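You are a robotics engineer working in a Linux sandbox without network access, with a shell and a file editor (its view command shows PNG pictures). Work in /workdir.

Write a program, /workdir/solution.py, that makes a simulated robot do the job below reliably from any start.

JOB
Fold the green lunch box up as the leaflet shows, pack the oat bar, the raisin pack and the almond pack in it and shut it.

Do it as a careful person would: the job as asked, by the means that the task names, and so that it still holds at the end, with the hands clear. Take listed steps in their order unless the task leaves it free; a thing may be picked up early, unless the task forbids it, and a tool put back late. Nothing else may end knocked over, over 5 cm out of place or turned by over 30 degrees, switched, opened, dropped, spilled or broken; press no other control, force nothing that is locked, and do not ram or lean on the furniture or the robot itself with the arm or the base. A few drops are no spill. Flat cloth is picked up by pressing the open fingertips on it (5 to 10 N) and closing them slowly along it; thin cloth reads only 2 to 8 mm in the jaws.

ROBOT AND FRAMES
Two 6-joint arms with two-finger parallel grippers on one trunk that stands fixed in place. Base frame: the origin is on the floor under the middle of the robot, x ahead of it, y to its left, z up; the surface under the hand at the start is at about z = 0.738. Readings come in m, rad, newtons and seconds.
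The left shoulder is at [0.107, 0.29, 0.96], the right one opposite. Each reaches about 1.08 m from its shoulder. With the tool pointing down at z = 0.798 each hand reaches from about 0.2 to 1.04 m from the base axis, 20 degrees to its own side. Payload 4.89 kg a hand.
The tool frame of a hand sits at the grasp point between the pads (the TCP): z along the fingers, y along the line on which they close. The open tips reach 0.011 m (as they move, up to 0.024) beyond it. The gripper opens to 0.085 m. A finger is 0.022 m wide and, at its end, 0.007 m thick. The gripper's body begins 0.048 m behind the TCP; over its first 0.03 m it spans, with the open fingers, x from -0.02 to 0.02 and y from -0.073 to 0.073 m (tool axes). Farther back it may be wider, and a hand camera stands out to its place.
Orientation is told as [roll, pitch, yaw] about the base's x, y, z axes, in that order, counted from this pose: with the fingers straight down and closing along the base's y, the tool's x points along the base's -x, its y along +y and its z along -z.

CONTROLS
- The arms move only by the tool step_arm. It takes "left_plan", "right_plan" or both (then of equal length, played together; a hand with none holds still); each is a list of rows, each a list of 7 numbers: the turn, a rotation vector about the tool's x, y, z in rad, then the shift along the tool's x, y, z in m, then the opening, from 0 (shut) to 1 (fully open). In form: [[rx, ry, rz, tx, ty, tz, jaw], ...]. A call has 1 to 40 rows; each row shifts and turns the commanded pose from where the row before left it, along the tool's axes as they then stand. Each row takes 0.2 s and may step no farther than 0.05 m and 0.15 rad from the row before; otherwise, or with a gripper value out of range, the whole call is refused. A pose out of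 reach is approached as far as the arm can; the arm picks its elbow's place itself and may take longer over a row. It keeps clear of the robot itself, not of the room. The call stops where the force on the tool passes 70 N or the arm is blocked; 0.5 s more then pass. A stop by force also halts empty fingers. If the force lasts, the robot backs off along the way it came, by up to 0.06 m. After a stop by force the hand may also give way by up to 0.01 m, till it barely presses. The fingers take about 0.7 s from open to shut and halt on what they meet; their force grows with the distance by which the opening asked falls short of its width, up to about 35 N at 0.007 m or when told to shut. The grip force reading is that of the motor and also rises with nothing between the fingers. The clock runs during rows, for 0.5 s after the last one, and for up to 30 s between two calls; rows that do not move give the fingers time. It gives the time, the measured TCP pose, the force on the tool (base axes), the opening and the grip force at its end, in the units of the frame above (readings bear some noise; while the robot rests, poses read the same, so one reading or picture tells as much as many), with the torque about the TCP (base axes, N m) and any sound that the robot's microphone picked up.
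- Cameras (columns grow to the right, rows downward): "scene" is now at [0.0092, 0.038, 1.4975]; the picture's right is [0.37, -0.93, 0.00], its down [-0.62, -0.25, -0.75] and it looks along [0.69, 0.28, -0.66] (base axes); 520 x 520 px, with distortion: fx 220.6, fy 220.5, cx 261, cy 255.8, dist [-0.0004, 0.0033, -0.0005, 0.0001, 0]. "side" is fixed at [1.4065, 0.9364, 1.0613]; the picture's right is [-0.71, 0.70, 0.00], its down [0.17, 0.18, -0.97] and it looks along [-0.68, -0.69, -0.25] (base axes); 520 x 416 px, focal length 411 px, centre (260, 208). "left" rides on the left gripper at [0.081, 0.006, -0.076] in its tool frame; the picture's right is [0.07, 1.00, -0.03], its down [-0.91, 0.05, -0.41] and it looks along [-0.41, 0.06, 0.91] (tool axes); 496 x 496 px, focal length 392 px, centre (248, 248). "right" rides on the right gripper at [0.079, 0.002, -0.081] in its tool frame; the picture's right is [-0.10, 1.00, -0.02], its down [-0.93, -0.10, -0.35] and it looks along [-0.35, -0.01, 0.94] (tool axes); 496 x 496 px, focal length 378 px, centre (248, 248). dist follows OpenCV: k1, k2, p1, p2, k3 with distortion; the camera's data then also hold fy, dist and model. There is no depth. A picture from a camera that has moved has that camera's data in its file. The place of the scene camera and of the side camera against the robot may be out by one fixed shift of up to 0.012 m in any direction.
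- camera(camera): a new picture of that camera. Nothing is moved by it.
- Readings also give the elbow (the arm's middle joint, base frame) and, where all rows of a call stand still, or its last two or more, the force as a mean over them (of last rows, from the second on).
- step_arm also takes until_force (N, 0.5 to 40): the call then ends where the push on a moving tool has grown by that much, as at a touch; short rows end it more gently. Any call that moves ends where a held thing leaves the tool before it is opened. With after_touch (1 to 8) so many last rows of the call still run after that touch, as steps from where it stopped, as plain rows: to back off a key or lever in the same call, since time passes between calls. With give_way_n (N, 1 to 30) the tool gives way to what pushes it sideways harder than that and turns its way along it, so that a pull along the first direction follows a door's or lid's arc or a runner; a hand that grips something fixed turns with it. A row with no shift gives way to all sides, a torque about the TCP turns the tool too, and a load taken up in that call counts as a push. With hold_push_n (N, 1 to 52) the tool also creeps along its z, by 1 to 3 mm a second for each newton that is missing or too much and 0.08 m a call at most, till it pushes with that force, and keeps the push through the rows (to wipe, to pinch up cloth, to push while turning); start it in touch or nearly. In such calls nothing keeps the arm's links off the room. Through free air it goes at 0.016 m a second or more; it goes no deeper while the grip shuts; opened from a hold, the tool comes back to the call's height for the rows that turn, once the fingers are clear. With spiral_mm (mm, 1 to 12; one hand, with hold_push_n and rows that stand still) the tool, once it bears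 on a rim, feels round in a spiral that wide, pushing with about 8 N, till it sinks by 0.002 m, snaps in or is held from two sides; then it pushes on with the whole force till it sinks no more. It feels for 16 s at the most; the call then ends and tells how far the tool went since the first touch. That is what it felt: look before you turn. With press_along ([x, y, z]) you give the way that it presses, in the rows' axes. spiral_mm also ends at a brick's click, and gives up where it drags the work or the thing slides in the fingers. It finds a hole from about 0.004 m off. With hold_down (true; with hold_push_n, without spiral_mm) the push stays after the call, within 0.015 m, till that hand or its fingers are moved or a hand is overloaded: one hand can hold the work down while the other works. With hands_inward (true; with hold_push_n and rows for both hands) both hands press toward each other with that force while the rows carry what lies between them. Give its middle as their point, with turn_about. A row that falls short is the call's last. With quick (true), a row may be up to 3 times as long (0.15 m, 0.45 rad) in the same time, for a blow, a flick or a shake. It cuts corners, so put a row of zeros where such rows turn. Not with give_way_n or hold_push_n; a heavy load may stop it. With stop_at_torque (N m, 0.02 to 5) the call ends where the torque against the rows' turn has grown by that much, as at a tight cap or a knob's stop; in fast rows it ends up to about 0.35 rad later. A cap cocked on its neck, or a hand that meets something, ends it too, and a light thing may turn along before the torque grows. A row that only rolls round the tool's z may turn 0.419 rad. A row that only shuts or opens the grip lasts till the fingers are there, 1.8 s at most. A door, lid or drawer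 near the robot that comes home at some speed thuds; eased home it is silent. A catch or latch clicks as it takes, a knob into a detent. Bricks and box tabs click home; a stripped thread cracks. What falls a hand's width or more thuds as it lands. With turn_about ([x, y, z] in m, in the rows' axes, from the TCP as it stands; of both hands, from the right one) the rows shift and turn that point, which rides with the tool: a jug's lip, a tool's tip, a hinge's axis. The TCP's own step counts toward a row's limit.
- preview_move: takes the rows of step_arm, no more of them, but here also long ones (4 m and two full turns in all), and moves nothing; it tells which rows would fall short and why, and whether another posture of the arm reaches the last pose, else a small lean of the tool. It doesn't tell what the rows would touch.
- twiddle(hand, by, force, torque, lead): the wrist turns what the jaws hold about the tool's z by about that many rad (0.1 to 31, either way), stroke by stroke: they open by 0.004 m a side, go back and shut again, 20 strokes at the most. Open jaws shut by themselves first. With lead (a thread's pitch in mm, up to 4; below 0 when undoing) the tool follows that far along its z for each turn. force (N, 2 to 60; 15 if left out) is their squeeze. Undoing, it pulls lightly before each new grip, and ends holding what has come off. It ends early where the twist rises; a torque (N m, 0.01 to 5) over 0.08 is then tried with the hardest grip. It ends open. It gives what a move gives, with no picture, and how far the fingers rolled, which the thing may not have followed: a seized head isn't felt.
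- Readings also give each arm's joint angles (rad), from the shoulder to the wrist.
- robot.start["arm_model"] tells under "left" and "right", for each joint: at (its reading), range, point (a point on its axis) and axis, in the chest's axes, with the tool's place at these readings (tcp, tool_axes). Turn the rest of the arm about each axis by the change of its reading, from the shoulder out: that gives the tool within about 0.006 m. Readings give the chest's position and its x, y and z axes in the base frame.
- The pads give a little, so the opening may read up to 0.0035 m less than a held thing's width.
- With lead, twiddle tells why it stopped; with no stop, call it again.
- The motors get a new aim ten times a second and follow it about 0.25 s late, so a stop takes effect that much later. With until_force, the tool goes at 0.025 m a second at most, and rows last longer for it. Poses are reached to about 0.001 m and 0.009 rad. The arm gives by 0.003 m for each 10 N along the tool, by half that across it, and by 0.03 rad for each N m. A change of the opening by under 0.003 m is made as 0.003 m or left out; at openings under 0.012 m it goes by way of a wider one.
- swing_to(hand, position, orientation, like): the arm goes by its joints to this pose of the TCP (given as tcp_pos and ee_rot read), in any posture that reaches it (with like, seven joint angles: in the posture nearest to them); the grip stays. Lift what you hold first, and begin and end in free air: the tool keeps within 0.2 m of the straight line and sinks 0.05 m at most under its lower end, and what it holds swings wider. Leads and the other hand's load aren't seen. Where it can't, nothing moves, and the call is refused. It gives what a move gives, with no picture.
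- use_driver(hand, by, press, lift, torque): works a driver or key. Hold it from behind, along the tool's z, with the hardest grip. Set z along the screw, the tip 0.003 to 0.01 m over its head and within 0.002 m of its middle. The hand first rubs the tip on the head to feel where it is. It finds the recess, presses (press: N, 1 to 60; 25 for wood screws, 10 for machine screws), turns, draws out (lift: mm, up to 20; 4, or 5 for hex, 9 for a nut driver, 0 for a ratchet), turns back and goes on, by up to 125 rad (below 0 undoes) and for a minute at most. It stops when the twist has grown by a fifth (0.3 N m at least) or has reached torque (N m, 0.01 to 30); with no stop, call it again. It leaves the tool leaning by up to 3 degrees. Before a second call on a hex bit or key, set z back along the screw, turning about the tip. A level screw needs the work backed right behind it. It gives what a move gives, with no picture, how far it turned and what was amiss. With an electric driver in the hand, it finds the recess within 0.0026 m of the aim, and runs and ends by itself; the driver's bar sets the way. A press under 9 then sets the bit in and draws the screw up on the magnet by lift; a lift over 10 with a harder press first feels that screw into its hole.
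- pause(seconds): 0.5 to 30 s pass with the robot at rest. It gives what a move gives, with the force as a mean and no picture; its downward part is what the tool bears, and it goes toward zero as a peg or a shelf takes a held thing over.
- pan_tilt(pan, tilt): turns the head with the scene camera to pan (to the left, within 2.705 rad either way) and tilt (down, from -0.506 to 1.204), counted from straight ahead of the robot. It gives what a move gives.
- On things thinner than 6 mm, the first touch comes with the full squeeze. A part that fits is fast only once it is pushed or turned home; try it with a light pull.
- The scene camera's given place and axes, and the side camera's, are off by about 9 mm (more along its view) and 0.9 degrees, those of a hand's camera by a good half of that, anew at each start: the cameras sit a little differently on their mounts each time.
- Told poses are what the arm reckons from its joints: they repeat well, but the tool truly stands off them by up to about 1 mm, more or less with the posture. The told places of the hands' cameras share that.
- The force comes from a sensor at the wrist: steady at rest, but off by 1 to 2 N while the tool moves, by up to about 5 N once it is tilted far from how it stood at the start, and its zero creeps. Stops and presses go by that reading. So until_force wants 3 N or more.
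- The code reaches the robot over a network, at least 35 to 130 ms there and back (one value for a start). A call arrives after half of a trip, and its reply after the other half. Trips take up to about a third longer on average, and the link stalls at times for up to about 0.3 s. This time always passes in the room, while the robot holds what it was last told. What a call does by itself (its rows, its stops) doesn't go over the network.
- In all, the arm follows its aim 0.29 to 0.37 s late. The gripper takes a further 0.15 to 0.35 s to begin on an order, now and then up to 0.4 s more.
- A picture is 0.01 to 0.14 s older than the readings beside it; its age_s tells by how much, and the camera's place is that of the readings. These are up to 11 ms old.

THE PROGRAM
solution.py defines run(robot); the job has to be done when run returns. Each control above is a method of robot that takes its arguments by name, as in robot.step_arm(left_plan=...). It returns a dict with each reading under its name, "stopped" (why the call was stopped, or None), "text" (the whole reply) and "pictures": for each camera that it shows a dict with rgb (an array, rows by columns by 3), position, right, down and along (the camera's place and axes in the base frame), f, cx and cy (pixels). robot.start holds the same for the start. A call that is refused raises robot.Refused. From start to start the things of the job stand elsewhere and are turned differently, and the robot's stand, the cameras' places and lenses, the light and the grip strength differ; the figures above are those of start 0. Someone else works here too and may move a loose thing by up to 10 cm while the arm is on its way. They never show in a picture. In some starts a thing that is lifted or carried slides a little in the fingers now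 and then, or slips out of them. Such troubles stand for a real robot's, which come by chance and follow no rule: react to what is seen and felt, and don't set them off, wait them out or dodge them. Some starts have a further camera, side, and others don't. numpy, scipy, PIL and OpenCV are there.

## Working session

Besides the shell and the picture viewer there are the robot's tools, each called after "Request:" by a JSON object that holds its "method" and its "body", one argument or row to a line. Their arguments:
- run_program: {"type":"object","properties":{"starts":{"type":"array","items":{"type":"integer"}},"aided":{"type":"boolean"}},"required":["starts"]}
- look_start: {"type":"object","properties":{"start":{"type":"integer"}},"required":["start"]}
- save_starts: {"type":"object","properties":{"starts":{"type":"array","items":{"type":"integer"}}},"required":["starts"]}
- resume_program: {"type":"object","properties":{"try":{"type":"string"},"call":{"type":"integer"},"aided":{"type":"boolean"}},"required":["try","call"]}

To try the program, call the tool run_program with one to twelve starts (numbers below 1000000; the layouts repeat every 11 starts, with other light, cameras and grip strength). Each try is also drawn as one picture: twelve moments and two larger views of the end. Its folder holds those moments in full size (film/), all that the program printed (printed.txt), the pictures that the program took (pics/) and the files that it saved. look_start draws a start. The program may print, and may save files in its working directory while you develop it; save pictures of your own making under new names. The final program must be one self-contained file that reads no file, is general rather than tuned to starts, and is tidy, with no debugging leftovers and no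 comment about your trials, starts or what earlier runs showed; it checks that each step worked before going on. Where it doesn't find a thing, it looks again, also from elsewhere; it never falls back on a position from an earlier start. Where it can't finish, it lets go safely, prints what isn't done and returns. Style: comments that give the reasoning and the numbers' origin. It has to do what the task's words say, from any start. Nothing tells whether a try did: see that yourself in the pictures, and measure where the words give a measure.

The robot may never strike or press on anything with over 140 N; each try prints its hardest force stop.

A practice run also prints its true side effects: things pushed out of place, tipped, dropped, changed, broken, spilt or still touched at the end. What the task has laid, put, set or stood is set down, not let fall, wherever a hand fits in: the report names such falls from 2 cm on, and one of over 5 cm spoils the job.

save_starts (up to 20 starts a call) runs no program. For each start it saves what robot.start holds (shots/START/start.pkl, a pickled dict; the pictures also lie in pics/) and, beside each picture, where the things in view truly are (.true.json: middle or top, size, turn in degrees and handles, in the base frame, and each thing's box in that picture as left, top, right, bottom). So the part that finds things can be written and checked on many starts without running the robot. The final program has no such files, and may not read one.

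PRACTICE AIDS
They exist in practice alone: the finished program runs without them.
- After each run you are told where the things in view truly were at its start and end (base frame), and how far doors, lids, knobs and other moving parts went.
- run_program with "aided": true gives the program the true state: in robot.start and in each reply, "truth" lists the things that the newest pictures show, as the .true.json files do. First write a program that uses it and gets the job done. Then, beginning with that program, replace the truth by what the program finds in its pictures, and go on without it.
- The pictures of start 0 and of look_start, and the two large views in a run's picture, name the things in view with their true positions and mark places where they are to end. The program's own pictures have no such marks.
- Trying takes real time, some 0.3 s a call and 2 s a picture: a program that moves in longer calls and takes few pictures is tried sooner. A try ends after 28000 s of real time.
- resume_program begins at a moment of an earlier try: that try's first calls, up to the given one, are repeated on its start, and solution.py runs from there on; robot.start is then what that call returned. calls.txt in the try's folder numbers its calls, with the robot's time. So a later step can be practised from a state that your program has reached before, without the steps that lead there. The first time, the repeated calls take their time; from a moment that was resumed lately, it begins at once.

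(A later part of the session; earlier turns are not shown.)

View /tmp/o.png

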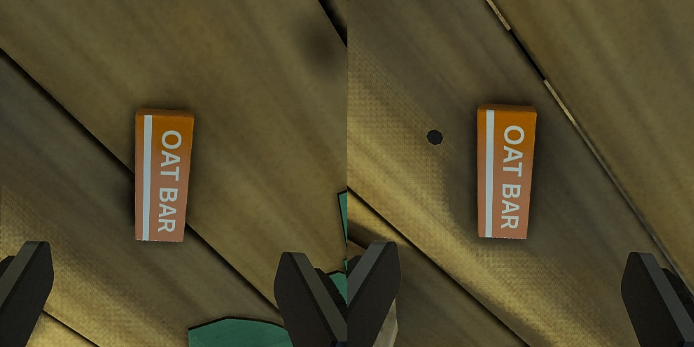

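```bash
cd /workdir && wc -l src/*.py dev/*
```

```text
   147 src/10_base.py
   105 src/20_arms.py
   140 src/30_eyes.py
   231 src/40_box.py
   252 src/50_strokes.py
   167 src/60_room.py
    97 src/70_bench.py
   288 src/80_fold.py
   227 src/85_snacks.py
    46 src/90_run.py
     9 dev/ed.py
     6 dev/exp.py
     8 dev/exp_ears.py
     4 dev/exp_lid.py
    25 dev/exp_tray.py
     6 dev/exp_tuck.py
    18 dev/exp_walls.py
    57 dev/geo.py
    73 dev/hook.py
    34 dev/kin.py
    16 dev/lay.py
     5 dev/lg.sh
     8 dev/load.py
     5 dev/mk.sh
    12 dev/mont.py
    21 dev/ortho.py
    29 dev/resume.py
    21 dev/sum.py
    15 dev/survey_exp.py
    11 dev/test_fit.py
    13 dev/test_map.py
    12 dev/test_plan.py
    23 dev/test_snack.py
    16 dev/why.py
   265 dev/xlib.py
  2412 total
```

```bash
cd /workdir && cat src/10_base.py src/20_arms.py
```

```text
"""Fold the green lunch box, pack the three snacks in it and shut it.

Plan
  1. Survey the table with the hand cameras and choose a place where both arms reach round the box.
  2. Park the snacks that lie in the way and slide the flat blank to that place.
  3. Fold in the leaflet's order: front and back wall, four ears, side walls, inner walls rolled in till their
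     tabs click, lid wings and tuck flap. The card weighs less than its creases resist, so one hand always
     holds it while the other folds.
  4. Lay the snacks in, tuck the lid in and press it home.
After every step both hand cameras look, and a model of the blank is fitted to their pictures. That tells where
the box now stands and how far each crease is folded, so a step that fell short is done again.

Lengths are in mm, angles in degrees and forces in N, except where the robot is called. The box frame has its
origin on the table under the middle of the box's floor, y toward the lid and z up.
"""
from collections import namedtuple
from contextlib import contextmanager, suppress
from itertools import compress, groupby

import cv2
import numpy as np
from scipy.optimize import least_squares
from scipy.spatial.transform import Rotation

LEFT, RIGHT = -1, 1          # a hand goes by the sign of the box's x on its side
FRONT, BACK = -1, 1          # likewise the two long walls, by the sign of y
HANDS = {LEFT: "left", RIGHT: "right"}
X, Y, Z = np.eye(3)


class Setback(Exception):
    """A move or a check went wrong; the hands may still be on the work."""


# ---------------------------------------------------------------- geometry

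def unit(v):
    return np.asarray(v, float) / np.linalg.norm(v)


def turn(axis, angle):
    return cv2.Rodrigues(np.radians(angle) * np.asarray(axis, float))[0]


def tilt(toward, angle):
    """The upright, leant by an angle toward a level direction."""
    return unit(toward) * np.sin(np.radians(angle)) + Z * np.cos(np.radians(angle))


def axes(z, x):
    """Axes with this z, and with x as near to the given one as can be."""
    y = unit(np.cross(z, x))
    return np.column_stack([np.cross(y, unit(z)), y, unit(z)])


def span(*keys, by):
    """Numbers or rows that run through the keys in steps no longer than `by`."""
    values = [np.asarray(keys[0], float)]
    for key in keys[1:]:
        count = max(1, int(np.ceil(np.abs(key - values[-1]).max() / by)))
        values += list(np.linspace(values[-1], key, count + 1)[1:])
    return values


class Frame:
    """A place p and axes R. As the pose of a hand it also has the jaws' opening (None: as it is)."""

    def __init__(self, p=(0, 0, 0), R=np.eye(3), jaw=None):
        self.p, self.R, self.jaw = np.array(p, float), R, jaw

    def __call__(self, points):
        return np.asarray(points) @ self.R.T + self.p

    def __matmul__(self, other):
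        return Frame(self(other.p), self.R @ other.R, other.jaw)

    def inverse(self):
        return Frame(-self.p @ self.R, self.R.T)

    def moved(self, shift):
        return Frame(self.p + shift, self.R, self.jaw)

    def back(self, distance):
        return self.moved(-distance * self.R[:, 2])

    def above(self, height):
        return self.moved(Z * max(0, height - self.p[2]))

    def opened(self, jaw):
        return Frame(self.p, self.R, jaw)

    @property
    def yaw(self):
        return np.degrees(np.arctan2(self.R[1, 0], self.R[0, 0]))


# ---------------------------------------------------------------- the blank

CARD = 2.8          # thickness; the creases lie in the card's middle plane
Panel = namedtuple("Panel", "parent out crease outline")


def blank_panels():
    """The die cut, measured in close pictures of the flat blank. Each panel hangs on its parent by a crease that
    lies `crease` from the origin in the direction `out`, and folds upward."""
    def whole(half):
        return half + [(-x, y) for x, y in half[::-1]]

    panels = {
        "floor": Panel(None, None, None, whole([(90.7, -54), (90.7, 54)])),
        ("wall", FRONT): Panel("floor", -Y, 54, whole([(87.6, -54), (87.6, -108.5), (11, -108.5), (6, -99)])),
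        ("wall", BACK): Panel("floor", Y, 54, whole([(87.6, 54), (87.6, 109)])),
        "lid": Panel(("wall", BACK), Y, 109, whole([(79.8, 109), (79.8, 213.6)])),
        "flap": Panel("lid", Y, 213.6, whole([(75, 213.6), (75, 246), (70, 257), (58, 263)]))}
    ear = [(87.6, 57), (135, 57), (138, 63), (138, 91), (113, 106), (87.6, 107)]
    wing = [(79.8, 111), (101, 121), (110, 131), (123, 150), (125.5, 158), (125.5, 190), (79.8, 207)]
    for side in HANDS:
        def add(name, parent, outline):
            panels[name] = Panel(parent, side * X, outline[0][0], [(side * x, y) for x, y in outline])

        for end in (FRONT, BACK):
            add(("ear", side, end), ("wall", end), [(x, end * y) for x, y in ear])
        add(("outer", side), "floor", [(90.7, -55.5), (146, -55.5), (146, 55.5), (90.7, 55.5)])
        add(("rim", side), ("outer", side), [(146, -52), (152.5, -52), (152.5, 52), (146, 52)])
        add(("inner", side), ("rim", side), [(152.5, -51.5), (206.5, -48), (206.5, 48), (152.5, 51.5)])
        add(("wing", side), "lid", wing)
    return panels


PANELS = blank_panels()


def folded(angles):
    """For each panel, the frame that takes its points on the flat blank to where these folds put them."""
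    frames = {"floor": Frame()}
    for name, panel in PANELS.items():
        if panel.parent:
            pivot = panel.out * panel.crease + Z * CARD / 2
            R = turn([panel.out[1], -panel.out[0], 0], angles.get(name, 0))
            frames[name] = frames[panel.parent] @ Frame(pivot - R @ pivot, R)
    return frames


def corners(name, z=CARD):
    return np.array([(x, y, z) for x, y in PANELS[name].outline])


# ---------------------------------------------------------------- the arms

OPEN = 85.0


def tip_length(jaw):
    """How far the fingertips stand beyond the TCP: they swing on 57.5 mm links, from 11 open to 24 shut."""
    return np.sqrt(57.5 ** 2 - (jaw / 2 - 5.6) ** 2) - 33.1


def tip(point, up=Z, camera=-Y, jaw=0, finger=(0, 0, 0), edge=0):
    """The pose that has the fingertips at a point, the wrist toward `up` and the camera toward `camera`. With
    `finger`, the point is on the pad of the finger on that side; `edge` shifts it across the pad."""
    R = axes(-np.asarray(up, float), camera)
    return Frame(point - R @ [edge, np.sign(R[:, 1] @ finger) * jaw / 2, tip_length(jaw)], R, jaw)


class Arms:
    """Turns lists of poses in the base frame into the rows of step_arm."""

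    def __init__(self, robot):
        self.robot, self.reply, self.clicks = robot, robot.pause(seconds=0.5), 0
        self.aim = {hand: self.pose(hand).opened(min(OPEN, self.width(hand))) for hand in HANDS}

    def read(self, hand, what):
        return np.array(self.reply[f"{HANDS[hand]}_{what}"])

    def pose(self, hand):
        R = Rotation.from_euler("xyz", self.read(hand, "ee_rot")).as_matrix()
        return Frame(1000 * self.read(hand, "tcp_pos"), R @ np.diag([-1, 1, -1]))

    def width(self, hand):
        return 1000 * float(self.read(hand, "gripper_width"))

    def resync(self, hand):
        """After a stop or a press the robot counts its rows from where the hand really is."""
        self.aim[hand] = self.pose(hand).opened(self.aim[hand].jaw)

    def wait(self, seconds):
        while seconds >= 0.5:
            self.reply = self.robot.pause(seconds=float(min(seconds, 30)))
            seconds -= 30

    def steps(self, hand, poses, step):
        """The way through the poses in rows of at most `step` mm and 8 degrees."""
        way = [self.aim[hand]]
        for pose in poses:
            last = way[-1]
            spin = Rotation.from_matrix(last.R.T @ pose.R).as_rotvec(degrees=True)
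            count = int(max(np.linalg.norm(pose.p - last.p) / step, np.linalg.norm(spin) / 8)) + 1
            jaw = last.jaw if pose.jaw is None else pose.jaw
            way += [Frame(last.p + (pose.p - last.p) * part, last.R @ turn(spin, part), jaw)
                    for part in np.arange(1, count + 1) / count]
        return way[1:]

    def row(self, hand, pose):
        change, self.aim[hand] = self.aim[hand].inverse() @ pose, pose
        return np.r_[Rotation.from_matrix(change.R).as_rotvec(), change.p / 1000, np.clip(pose.jaw / OPEN, 0, 1)].tolist()

    def move(self, hand, poses, **options):
        return self.move_together({hand: poses}, **options)

    def move_together(self, poses, step=30, carrying=False, **options):
        """Take each hand through its poses. Returns whether a touch asked for by until_force ended the move."""
        ways = {hand: self.steps(hand, poses[hand], step) for hand in poses}
        done, count, repeats = 0, max(map(len, ways.values())), 0
        while done < count:
            plans = {HANDS[hand] + "_plan": [self.row(hand, way[min(i, len(way) - 1)]) for i in range(count)[done:done + 40]]
                     for hand, way in ways.items()}
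            self.reply = self.robot.step_arm(**plans, **options)
            text, stopped = self.reply["text"], self.reply["stopped"]
            self.clicks += text.count("click")
            if not stopped and "out of reach" not in text:
                done += 40
                continue
            for hand in ways:
                self.resync(hand)
            if "held thing left" in text:
                if carrying or repeats == 6:
                    raise Setback("it slipped out of the fingers")
                # Also told when card slides off a finger, as it is meant to: carry on from that row.
                done += int(text.split("stopped in row ")[1].split()[0].strip(":")) - 1
                repeats += 1
            elif stopped and "until_force" in options:
                return True
            else:
                raise Setback(f"the arm stopped: {stopped or 'out of reach'}")
        return False

    def touch(self, hand, pose, force=3):
        """Creep toward a pose; gives the pose of the touch, or None if nothing was met."""
        return self.aim[hand] if self.move(hand, [pose], step=2, until_force=force) else None

    def press(self, hand, force, poses=None):
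        """Bear straight down with this force, and go on doing so after the call."""
        self.move(hand, poses or [self.aim[hand]] * 6, step=10, hold_push_n=force, hold_down=True,
                  press_along=(-self.aim[hand].R[2]).tolist())

    def ease(self, hand):
        """End a press. The arm has given by up to 20 mm, so the aim is known again only after rising by more."""
        self.resync(hand)
        self.move(hand, [self.aim[hand].moved(22 * Z)] * 2, step=12)
        self.resync(hand)
```

```bash
cd /workdir && cat src/30_eyes.py src/40_box.py
```

```text
# ---------------------------------------------------------------- the cameras

def blur(image, sigma):
    return cv2.GaussianBlur(image, (0, 0), sigma)


def paint(image, outline, value=1):
    """Fill a polygon whose corners are given to a fraction of a pixel."""
    return cv2.fillPoly(image, [np.round(np.clip(outline, -9999, 9999) * 16).astype(np.int32)], value, shift=4)


class View:
    """A hand camera's picture, with the means to compare it with things in the base frame."""

    def __init__(self, picture, hand, tool, errors):
        self.hand, self.errors = hand, errors
        R = np.column_stack([picture["right"], picture["down"], picture["along"]])
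        self.told = Frame(1000 * np.array(picture["position"]), Rotation.from_matrix(R).as_matrix())
        self.K = np.array([[picture["f"], 0, picture["cx"] - 0.5],
                           [0, picture.get("fy", picture["f"]), picture["cy"] - 0.5], [0, 0, 1]])
        rgb = cv2.undistort(np.array(picture["rgb"]), self.K, np.array(picture.get("dist", np.zeros(5)), float))
        # In logarithms, light and shade add the same to all channels; the 12 keeps dark pixels' grain down.
        self.log = np.log(rgb.astype(np.float32) + 12)
        self.green = self.log[..., 1] - self.log[..., 0]
        self.free = np.ones(rgb.shape[:2], np.float32)          # 0 where the hand's own open fingers are
        finger = np.array([(x, y, z) for x in (-14, 14) for y, z in ((37, 15), (56, 15), (76, -42), (37, -42))])
        palm = [(x, y, -45) for x in (-20, 38) for y in (-45, 45)]
        for part in (finger, finger * [1, -1, 1], palm):
            paint(self.free, cv2.convexHull(self.pixels(tool(part)).astype(np.float32))[:, 0], 0)

    @property
    def camera(self):
        return self.told @ self.errors[self.hand]

    def pixels(self, points):
        rays = self.camera.inverse()(points) @ self.K.T
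        return rays[..., :2] / np.maximum(rays[..., 2:], 1)

    def from_above(self, image, plane, size, cell):
        """The image as it lies on a frame's xy plane; columns run along x and rows along y from its origin."""
        plane = self.camera.inverse() @ plane
        H = self.K @ np.column_stack([cell * plane.R[:, 0], cell * plane.R[:, 1], plane.p])
        return cv2.warpPerspective(image, H, size, flags=cv2.INTER_LINEAR | cv2.WARP_INVERSE_MAP)


class Eyes:
    """The two hand cameras. `errors` is how each truly sits against its told place, once that is measured."""

    def __init__(self, robot, arms):
        self.robot, self.arms, self.errors = robot, arms, {hand: Frame() for hand in HANDS}
        self.mounts = {hand: arms.pose(hand).inverse() @ self.view(hand).told for hand in HANDS}

    def view(self, hand):
        picture = self.robot.camera(camera=HANDS[hand])["pictures"][HANDS[hand]]
        return View(picture, hand, self.arms.pose(hand), self.errors)

    def pose(self, hand, eye, target, camera):
        """The hand's pose from which its camera, on the side `camera` of the hand, looks from eye at target."""
        along = np.subtract(target, eye)
        return (Frame(eye, axes(along, np.cross(along, camera))) @ self.mounts[hand].inverse()).opened(OPEN)


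# ---------------------------------------------------------------- finding the snacks

# Mean sizes (they vary by 8 %), the letters' share of the width, and the wrapper's colour against its white print.
Snack = namedtuple("Snack", "length width letters colour")
SNACKS = {"almond pack": Snack(70, 42, 0.21, (0.25, 0.55, 0.58)),
          "raisin pack": Snack(58, 40, 0.24, (0.48, 0.30, 0.62)),
          "oat bar": Snack(90, 34, 0.34, (0.95, 0.56, 0.26))}
SNACK_HEIGHT = 16
Sighting = namedtuple("Sighting", "place scale score")          # place: the top's middle, x along the length


def smear(image):
    """Blur a label along its length till its letters run into one band."""
    return cv2.GaussianBlur(image, (0, 0), sigmaX=2, sigmaY=0.8)


def label(snack):
    """Masks, 2 mm a pixel, of the wrapper, the white print (the name over a stripe), a 4 mm margin of
    surroundings, and a sheen that grows along the wrapper."""
    u, v = np.meshgrid((np.arange(-16, 4 * snack.length + 16) + 0.5) / (4 * snack.length) - 0.5,
                       (np.arange(-16, 4 * snack.width + 16) + 0.5) / (4 * snack.width) - 0.5)
    top = (abs(u) < 0.5) & (abs(v) < 0.5)
    white = top * (abs(v + 0.28) < 0.07) + 0.45 * (abs(u) < 0.41) * (abs(v - 0.12) < snack.letters / 2)
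    masks = blur(np.dstack([top - white, white, ~top, top * u]).astype(np.float32), 3)
    return smear(cv2.resize(masks, None, fx=1 / 8, fy=1 / 8, interpolation=cv2.INTER_AREA))


def find_snack(view, name, near, radius):
    """The best sighting of a snack whose top is level with `near` and within the radius of it, or None.
    Colour alone won't do, as the oat bar can have the wood's: the print's pattern is searched for at all turns,
    and the wrapper's hue is then judged against the print, which takes the camera's colour cast out."""
    snack = SNACKS[name]
    masks = label(snack)
    shape = masks.shape[1::-1]
    middle = np.array([shape[0] - 1, shape[1] - 1, 0.0])
    hue = unit(np.log(snack.colour) - np.log(snack.colour).mean())
    # The print is both lighter and paler than the wrapper, which sets it off from shadows and gaps in the wood.
    cues = np.dstack([view.log[..., np.argmin(snack.colour)], view.log @ -hue, view.free]).astype(np.float32)
    pattern = masks[3:-3, 4:-4, 1]
    cells, peaks = int(radius + snack.length / 2), []

    def window(image):
        mean = cv2.blur(image, pattern.shape[::-1], anchor=(0, 0))
        return mean[:1 - pattern.shape[0], :1 - pattern.shape[1]]

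    for yaw in range(0, 360, 6):
        plane = Frame(near, turn(Z, yaw)) @ Frame([-cells, -cells, 0])
        *flats, free = cv2.split(smear(view.from_above(cues, plane, (cells, cells), 2)))
        match = sum(cv2.matchTemplate(flat, pattern, cv2.TM_CCOEFF)
                    / np.sqrt(window(flat * flat) - window(flat) ** 2 + grain ** 2)
                    for flat, grain in zip(flats, (0.08, 0.03))) / (2 * pattern.size * pattern.std())
        _, peak, _, corner = cv2.minMaxLoc(match * (window(free) > 0.9))
        peaks.append((peak, plane @ Frame(2 * np.array([*corner, 0]) + middle - [8, 6, 0])))

    def compare(place, scale):
        patch = view.from_above(view.log, place @ Frame(-scale * middle), shape, 2 * scale)
        patch = smear(np.exp(patch)).reshape(-1, 3)
        colours = np.linalg.lstsq(masks.reshape(-1, 4), patch, rcond=None)[0]
        weight = 1 - 0.7 * masks[..., 2].reshape(-1, 1)          # the surroundings need not be of one colour
        rest = weight * (patch - masks.reshape(-1, 4) @ colours)
        return rest.ravel() / (np.linalg.norm(weight * (patch - patch.mean(0))) + 1), np.log(colours.clip(5))

    sightings = []
    for peak, guess in sorted(peaks, key=lambda entry: -entry[0])[:8]:
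        def adjusted(v):
            return guess @ Frame([v[0] - 100, v[1] - 100, 0], turn(Z, v[2] - 100)), v[3] / 100

        if peak > 0.4:
            # Shift, turn and per cent of size are all counted from 100, which makes the solver probe by 0.5.
            best = least_squares(lambda v: compare(*adjusted(v))[0], [100.0] * 4, bounds=(85, 115),
                                 diff_step=0.005, max_nfev=15).x
            rest, colours = compare(*adjusted(best))
            tint = colours[0] - colours[1]
            if rest @ rest < 0.25 and tint.mean() < -0.2 and tint @ hue > max(0.12, 0.8 * np.sqrt(3) * tint.std()):
                sightings.append(Sighting(*adjusted(best), 1 - rest @ rest))
    return max(sightings, key=lambda sighting: sighting.score, default=None)


# ---------------------------------------------------------------- finding the box

def panel_faces(name):
    """A flat panel's faces as (corners, normal, green): its two printed sides and the brown edges that are cut."""
    top, bottom = corners(name), corners(name, 0)
    creases = [panel for other, panel in PANELS.items() if panel.parent and name in (other, panel.parent)]
    faces = []
    for i in range(len(top)):
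        ends = top[[i - 1, i]]
        if not any(np.allclose(ends @ panel.out, panel.crease) for panel in creases):
            normal = unit(np.cross(ends[1] - ends[0], Z))
            faces.append((np.vstack([ends, bottom[[i, i - 1]]]), normal * np.sign(normal @ (top[i] - top.mean(0))), 0))
    return faces + [(top, Z, 1), (bottom, -Z, 1)]


FACES = {name: panel_faces(name) for name in PANELS}
# The lid's outside bears two white peaks, and a title that is half white.
FACES["lid"] += [(np.array([(x, y, 0) for x, y in outline]), -Z, green) for outline, green in
                 [([(-32, 163), (-10, 125), (3, 145), (12, 136), (31, 163)], 0),
                  ([(-59, 173), (57, 173), (57, 186), (-59, 186)], 0.4)]]


class Box:
    """Where the box stands and how far each panel is folded."""

    def __init__(self, place, angles=None):
        self.place, self.angles = place, dict(angles or dict.fromkeys(PANELS, 0.0))

    def frames(self):
        return {name: self.place @ frame for name, frame in folded(self.angles).items()}


def shrink(image, level):
    return blur(cv2.resize(image, None, fx=1 / level, fy=1 / level, interpolation=cv2.INTER_AREA), 1)


def silhouette(view, frames, level):
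    """The green that a view should show, `level` times smaller than its picture. Far and low panels are painted
    first, so that the near and high ones cover them."""
    camera = view.camera
    lens = view.K * [[4 / level], [4 / level], [1]] + np.outer([1, 1, 0], Z) * (2 / level - 0.5)
    canvas = np.zeros([4 * round(size / level) for size in view.green.shape], np.uint8)
    middles = {name: frame(corners(name).mean(0)) for name, frame in frames.items()}
    for name in sorted(frames, key=lambda name: middles[name][2] - np.linalg.norm(middles[name] - camera.p)):
        seen_from = frames[name].inverse() @ camera
        to_picture = seen_from.R @ lens.T
        for points, normal, green in FACES[name]:
            if (seen_from.p - points[0]) @ normal > 0:
                rays = (points - seen_from.p) @ to_picture
                paint(canvas, rays[:, :2] / np.maximum(rays[:, 2:], 1), 255 * green)
    return blur(cv2.resize(canvas, None, fx=0.25, fy=0.25, interpolation=cv2.INTER_AREA) / np.float32(255), 1)


def greenness(view, frames):
    """1 on the card and 0 on the table, by the colours that these two have in this very picture."""
    expected = cv2.resize(silhouette(view, frames, 4), view.green.shape[::-1])
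    on_card = (expected > 0.9) & (view.free > 0)
    around = (expected < 0.1) & (blur(expected, 20) > 0.03) & (view.free > 0)
    if on_card.sum() < 500:
        raise Setback("the box is out of view")
    card, table = np.percentile(view.green[on_card], 60), np.percentile(view.green[around], 40)
    return np.clip((view.green - (card + table) / 2) * 2 / max(card - table, 0.1) + 0.5, 0, 1).astype(np.float32)


def fit_box(views, box, loose=(), expected=None, calibrate=False):
    """Move and fold the model till its outline matches the views. `loose` panels may have moved a little; those in
    `expected` should have these angles now, but may stand at any. With `calibrate`, the cameras' seats on the
    hands are fitted too. Gives the box and how well it matches (1 at best)."""
    expected, errors = expected or {}, views[0].errors
    loose = [name for name in PANELS if name in loose or name in expected]
    before, start = (np.r_[box.place.p[:2], box.place.yaw, [angles[name] for name in loose], [0] * 12 * calibrate]
                     for angles in (box.angles, {**box.angles, **expected}))
    spread = np.r_[30, 30, 10, [12] * len(loose), ([5] * 3 + [0.5] * 3) * 2 * calibrate]      # how far each may be off
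    probe = np.r_[1, 1, 0.3, [0.7] * len(loose), ([1] * 3 + [0.15] * 3) * 2 * calibrate]      # about a pixel's worth
    green = [greenness(view, box.frames()) for view in views]
    seen = {level: np.concatenate([shrink(image, level).ravel() for image in green]) for level in (8, 4, 2)}
    free = {level: np.concatenate([shrink(view.free, level).ravel() > 0.9 for view in views]) for level in seen}

    def model(v):
        for hand, error in zip(HANDS, v[3 + len(loose):].reshape(-1, 6)):
            errors[hand] = Frame(error[:3], turn(error[3:], 1))
        return Box(Frame([*v[:2], box.place.p[2]], turn(Z, v[2])), {**box.angles, **dict(zip(loose, v[3:]))})

    def drawn(v, level):
        frames = model(v).frames()
        return np.concatenate([silhouette(view, frames, level).ravel() for view in views])

    def misfit(v, level):
        rest = (drawn(v, level) - seen[level])[free[level]]
        return level * rest @ rest + np.sum(((v - start) / spread) ** 2)

    # First try each number alone over its whole range: the box may have been moved, or a fold may have failed.
    v = min(start, before, key=lambda trial: misfit(trial, 8)).copy()
    ranges = [(i, start[i] + spread[i] * np.arange(-4, 4.1, 0.4)) for i in range(3)]
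    ranges += [(i, np.arange(-30, 121, 6) if name in expected else start[i] + np.arange(-24, 25, 6))
               for i, name in enumerate(loose, 3)]
    for i, values in ranges[:3] + ranges * 2:
        v = min([v] + [np.r_[v[:i], value, v[i + 1:]] for value in values], key=lambda trial: misfit(trial, 8))
    # Then Gauss-Newton steps from coarse to fine, which heed large misfits (other green things) less.
    for level in np.repeat([8, 4, 2], 4):
        image = drawn(v, level)
        rim = free[level] & (image > 0.005) & (image < 0.995)
        rest = (seen[level] - image)[rim]
        slopes = np.array([(drawn(v + step, level) - drawn(v - step, level))[rim] / (2 * step.sum())
                           for step in np.diag(probe * level / 3)])
        weighted = slopes * level / (1 + (rest / 0.3) ** 2)
        v += np.linalg.solve(weighted @ slopes.T + np.diag(spread ** -2.0), weighted @ rest - (v - start) / spread ** 2)
    image = drawn(v, 8)
    near = free[8] & (image > 0.005)
    return model(v), 1 - np.abs(image - seen[8])[near].sum() / image[near].sum()


# ---------------------------------------------------------------- the table

def solid(mask, width, how=cv2.MORPH_OPEN):
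    """A mask without its parts that are narrower than so many cells, or without its border."""
    return cv2.morphologyEx(np.uint8(mask), how, cv2.getStructuringElement(cv2.MORPH_ELLIPSE, (width, width))) > 0


class Table:
    """A map of the table top as the survey's views show it, in 2 mm cells that cover all the arms can reach."""
    CELL, CORNER, SIZE = 2, (150, -860), (560, 860)

    def __init__(self, views, height):
        self.views, self.plane = views, Frame([*self.CORNER, height])
        self.seen = [self.flat(view, view.free) > 0.99 for view in views]
        self.to_edge = self.to_obstacle = None

    def flat(self, view, image):
        return view.from_above(image, self.plane, self.SIZE, self.CELL)

    def cells(self, points):
        return (np.asarray(points)[..., :2] - self.CORNER) / self.CELL

    def at(self, layer, points):
        column, row = np.moveaxis(np.clip(self.cells(points), 0, np.subtract(self.SIZE, 1)).astype(int), -1, 0)
        return layer[row, column]

    def distances(self, outlines):
        """For each cell, how far it is from the nearest of these polygons."""
        mask = np.ones(self.SIZE[::-1], np.uint8)
        for outline in outlines:
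            paint(mask, self.cells(outline), 0)
        return self.depth(mask)

    def depth(self, mask):
        return self.CELL * cv2.distanceTransform(mask.astype(np.uint8), cv2.DIST_L2, 5).clip(0, 999)

    def find_blank(self):
        """The place and turn at which the blank's shape is greenest against a 25 mm border round it."""
        green = sum(self.flat(view, view.green) * seen for view, seen in zip(self.views, self.seen))
        green = shrink((green / np.maximum(sum(self.seen), 1)).clip(-0.2, 0.5).astype(np.float32), 4)
        cell, best = 4 * self.CELL, (0.2, None)          # card and wood differ by 0.35 or more in any light
        for yaw in range(0, 360, 4):
            shape = np.zeros((81, 81), np.float32)
            for name in PANELS:
                paint(shape, Frame(R=turn(Z, yaw))(corners(name))[:, :2] / cell + 40)
            border = cv2.dilate(shape, np.ones((7, 7))) - shape
            _, peak, _, spot = cv2.minMaxLoc(cv2.filter2D(green, -1, shape / shape.sum() - border / border.sum()))
            if peak > best[0]:
                best = peak, self.plane @ Frame([*(cell * np.add(spot, 0.4)), 0], turn(Z, yaw))
        if not best[1]:
            return None
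        nearest = sorted(self.views, key=lambda view: np.linalg.norm(view.pixels(best[1]([0, 60, 0])) - view.K[:2, 2]))
        return fit_box(nearest[:3], Box(best[1]))[0]

    def compare_views(self):
        """Laid onto the top's plane, two views show the same grain only on the top itself. Gives the cells where
        some pair of views agrees, where all pairs differ in brightness by over 6 %, and where any pair looked."""
        greys = [self.flat(view, view.log.mean(2)) for view in self.views]
        grains = [blur(grey, 0.8) - blur(grey, 3) for grey in greys]
        grains = [seen * grain / np.sqrt(blur(grain * grain, 3) + 1e-5) for grain, seen in zip(grains, self.seen)]
        power = [blur(grain * grain, 7) for grain in grains]
        agree, alike, judged = np.zeros((3, *self.SIZE[::-1]), bool)
        for i, view in enumerate(self.views):
            for j in range(max(0, i - 2), i):
                if self.views[j].hand == view.hand:          # one camera's errors are the same in both views
                    both = self.seen[i] & self.seen[j]
                    # What is left of the camera's errors shifts the views against each other by a cell or two.
                    product = max((grains[i] * np.roll(grains[j], np.subtract(shift, 2), (0, 1)) for shift in np.ndindex(5, 5)),
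                                  key=np.sum)
                    same = both & (blur(product, 7) > 0.55 * np.sqrt(power[i] * power[j] + 0.01))
                    exposure = (greys[i] - greys[j])[same].sum() / (same.sum() + 1)
                    alike |= both & (blur(np.abs(blur(both * (greys[i] - greys[j] - exposure), 2)), 5) < 0.06)
                    agree |= same
                    judged |= both
        return agree, judged & ~alike, judged

    def rectangle(self, top, wood):
        """The rectangle round the cells of the top. Its sides run with the wood's grain and across it."""
        slopes = [np.gradient(blur(self.flat(view, view.log[..., 1]), 1)) for view in self.views]
        across = np.angle(sum(np.sum((dx + 1j * dy)[solid(seen, 15, cv2.MORPH_ERODE) & wood] ** 2)
                              for (dy, dx), seen in zip(slopes, self.seen))) / 2
        rows, columns = np.indices(top.shape)
        inside = np.any(self.seen, 0)
        for angle in across + np.arange(4) * np.pi / 2:
            # Each side lies where most strips of the top end; a chair beside the table may lengthen a few of them.
            turned = (columns + 1j * rows) * np.exp(-1j * angle)
            along, strips = turned.real[top], turned.imag[top] // 10
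            inside &= turned.real < np.percentile([along[strips == strip].max() for strip in np.unique(strips)], 70)
        return inside

    def find_top(self, known):
        """Find the top's edges and what stands on it, apart from the `known` outlines."""
        agree, differ, judged = self.compare_views()
        to_known = self.distances(known)
        _, parts, sizes, _ = cv2.connectedComponentsWithStats(solid(agree | (to_known < 8), 17).astype(np.uint8))
        top = parts == 1 + np.argmax(sizes[1:, cv2.CC_STAT_AREA])
        self.to_edge = self.depth(self.rectangle(top, solid(top & (to_known > 15), 15, cv2.MORPH_ERODE)))

        # Deep shade and glare hide the grain too. So a patch without it counts as a thing only if it differs from
        # view to view or is partly pale; what is pale and joins it, as the foot of a stand, belongs to it.
        open_top = (self.to_edge > 30) & (to_known > 15)
        pale = solid(open_top & (self.warmth(top & open_top) < -0.15), 11)
        parts = cv2.connectedComponents(np.uint8(pale | solid(open_top & judged & ~top, 25)))[1]
        self.to_obstacle = self.depth(~np.isin(parts, parts[(parts > 0) & solid((pale | differ) & ~top & (to_known > 30), 15)]))

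    def warmth(self, wood):
        """Red over blue against that of equally bright wood, at its highest in any view. Paper, glass and painted
        things fall short of the wood by 0.2 or more."""
        best = np.full(wood.shape, -1.0)
        for view, seen in zip(self.views, self.seen):
            red, green, blue = cv2.split(blur(self.flat(view, view.log), 1.5))
            if np.count_nonzero(seen & wood) > 5000:
                samples = np.c_[green[seen & wood], (red - blue)[seen & wood]]
                light, warm = np.transpose([np.percentile(part, 60, axis=0)
                                            for part in np.array_split(samples[np.argsort(samples[:, 0])], 4)])
                best[seen] = np.maximum(best, red - blue - np.interp(green, light, np.maximum.accumulate(warm)))[seen]
        return best
```

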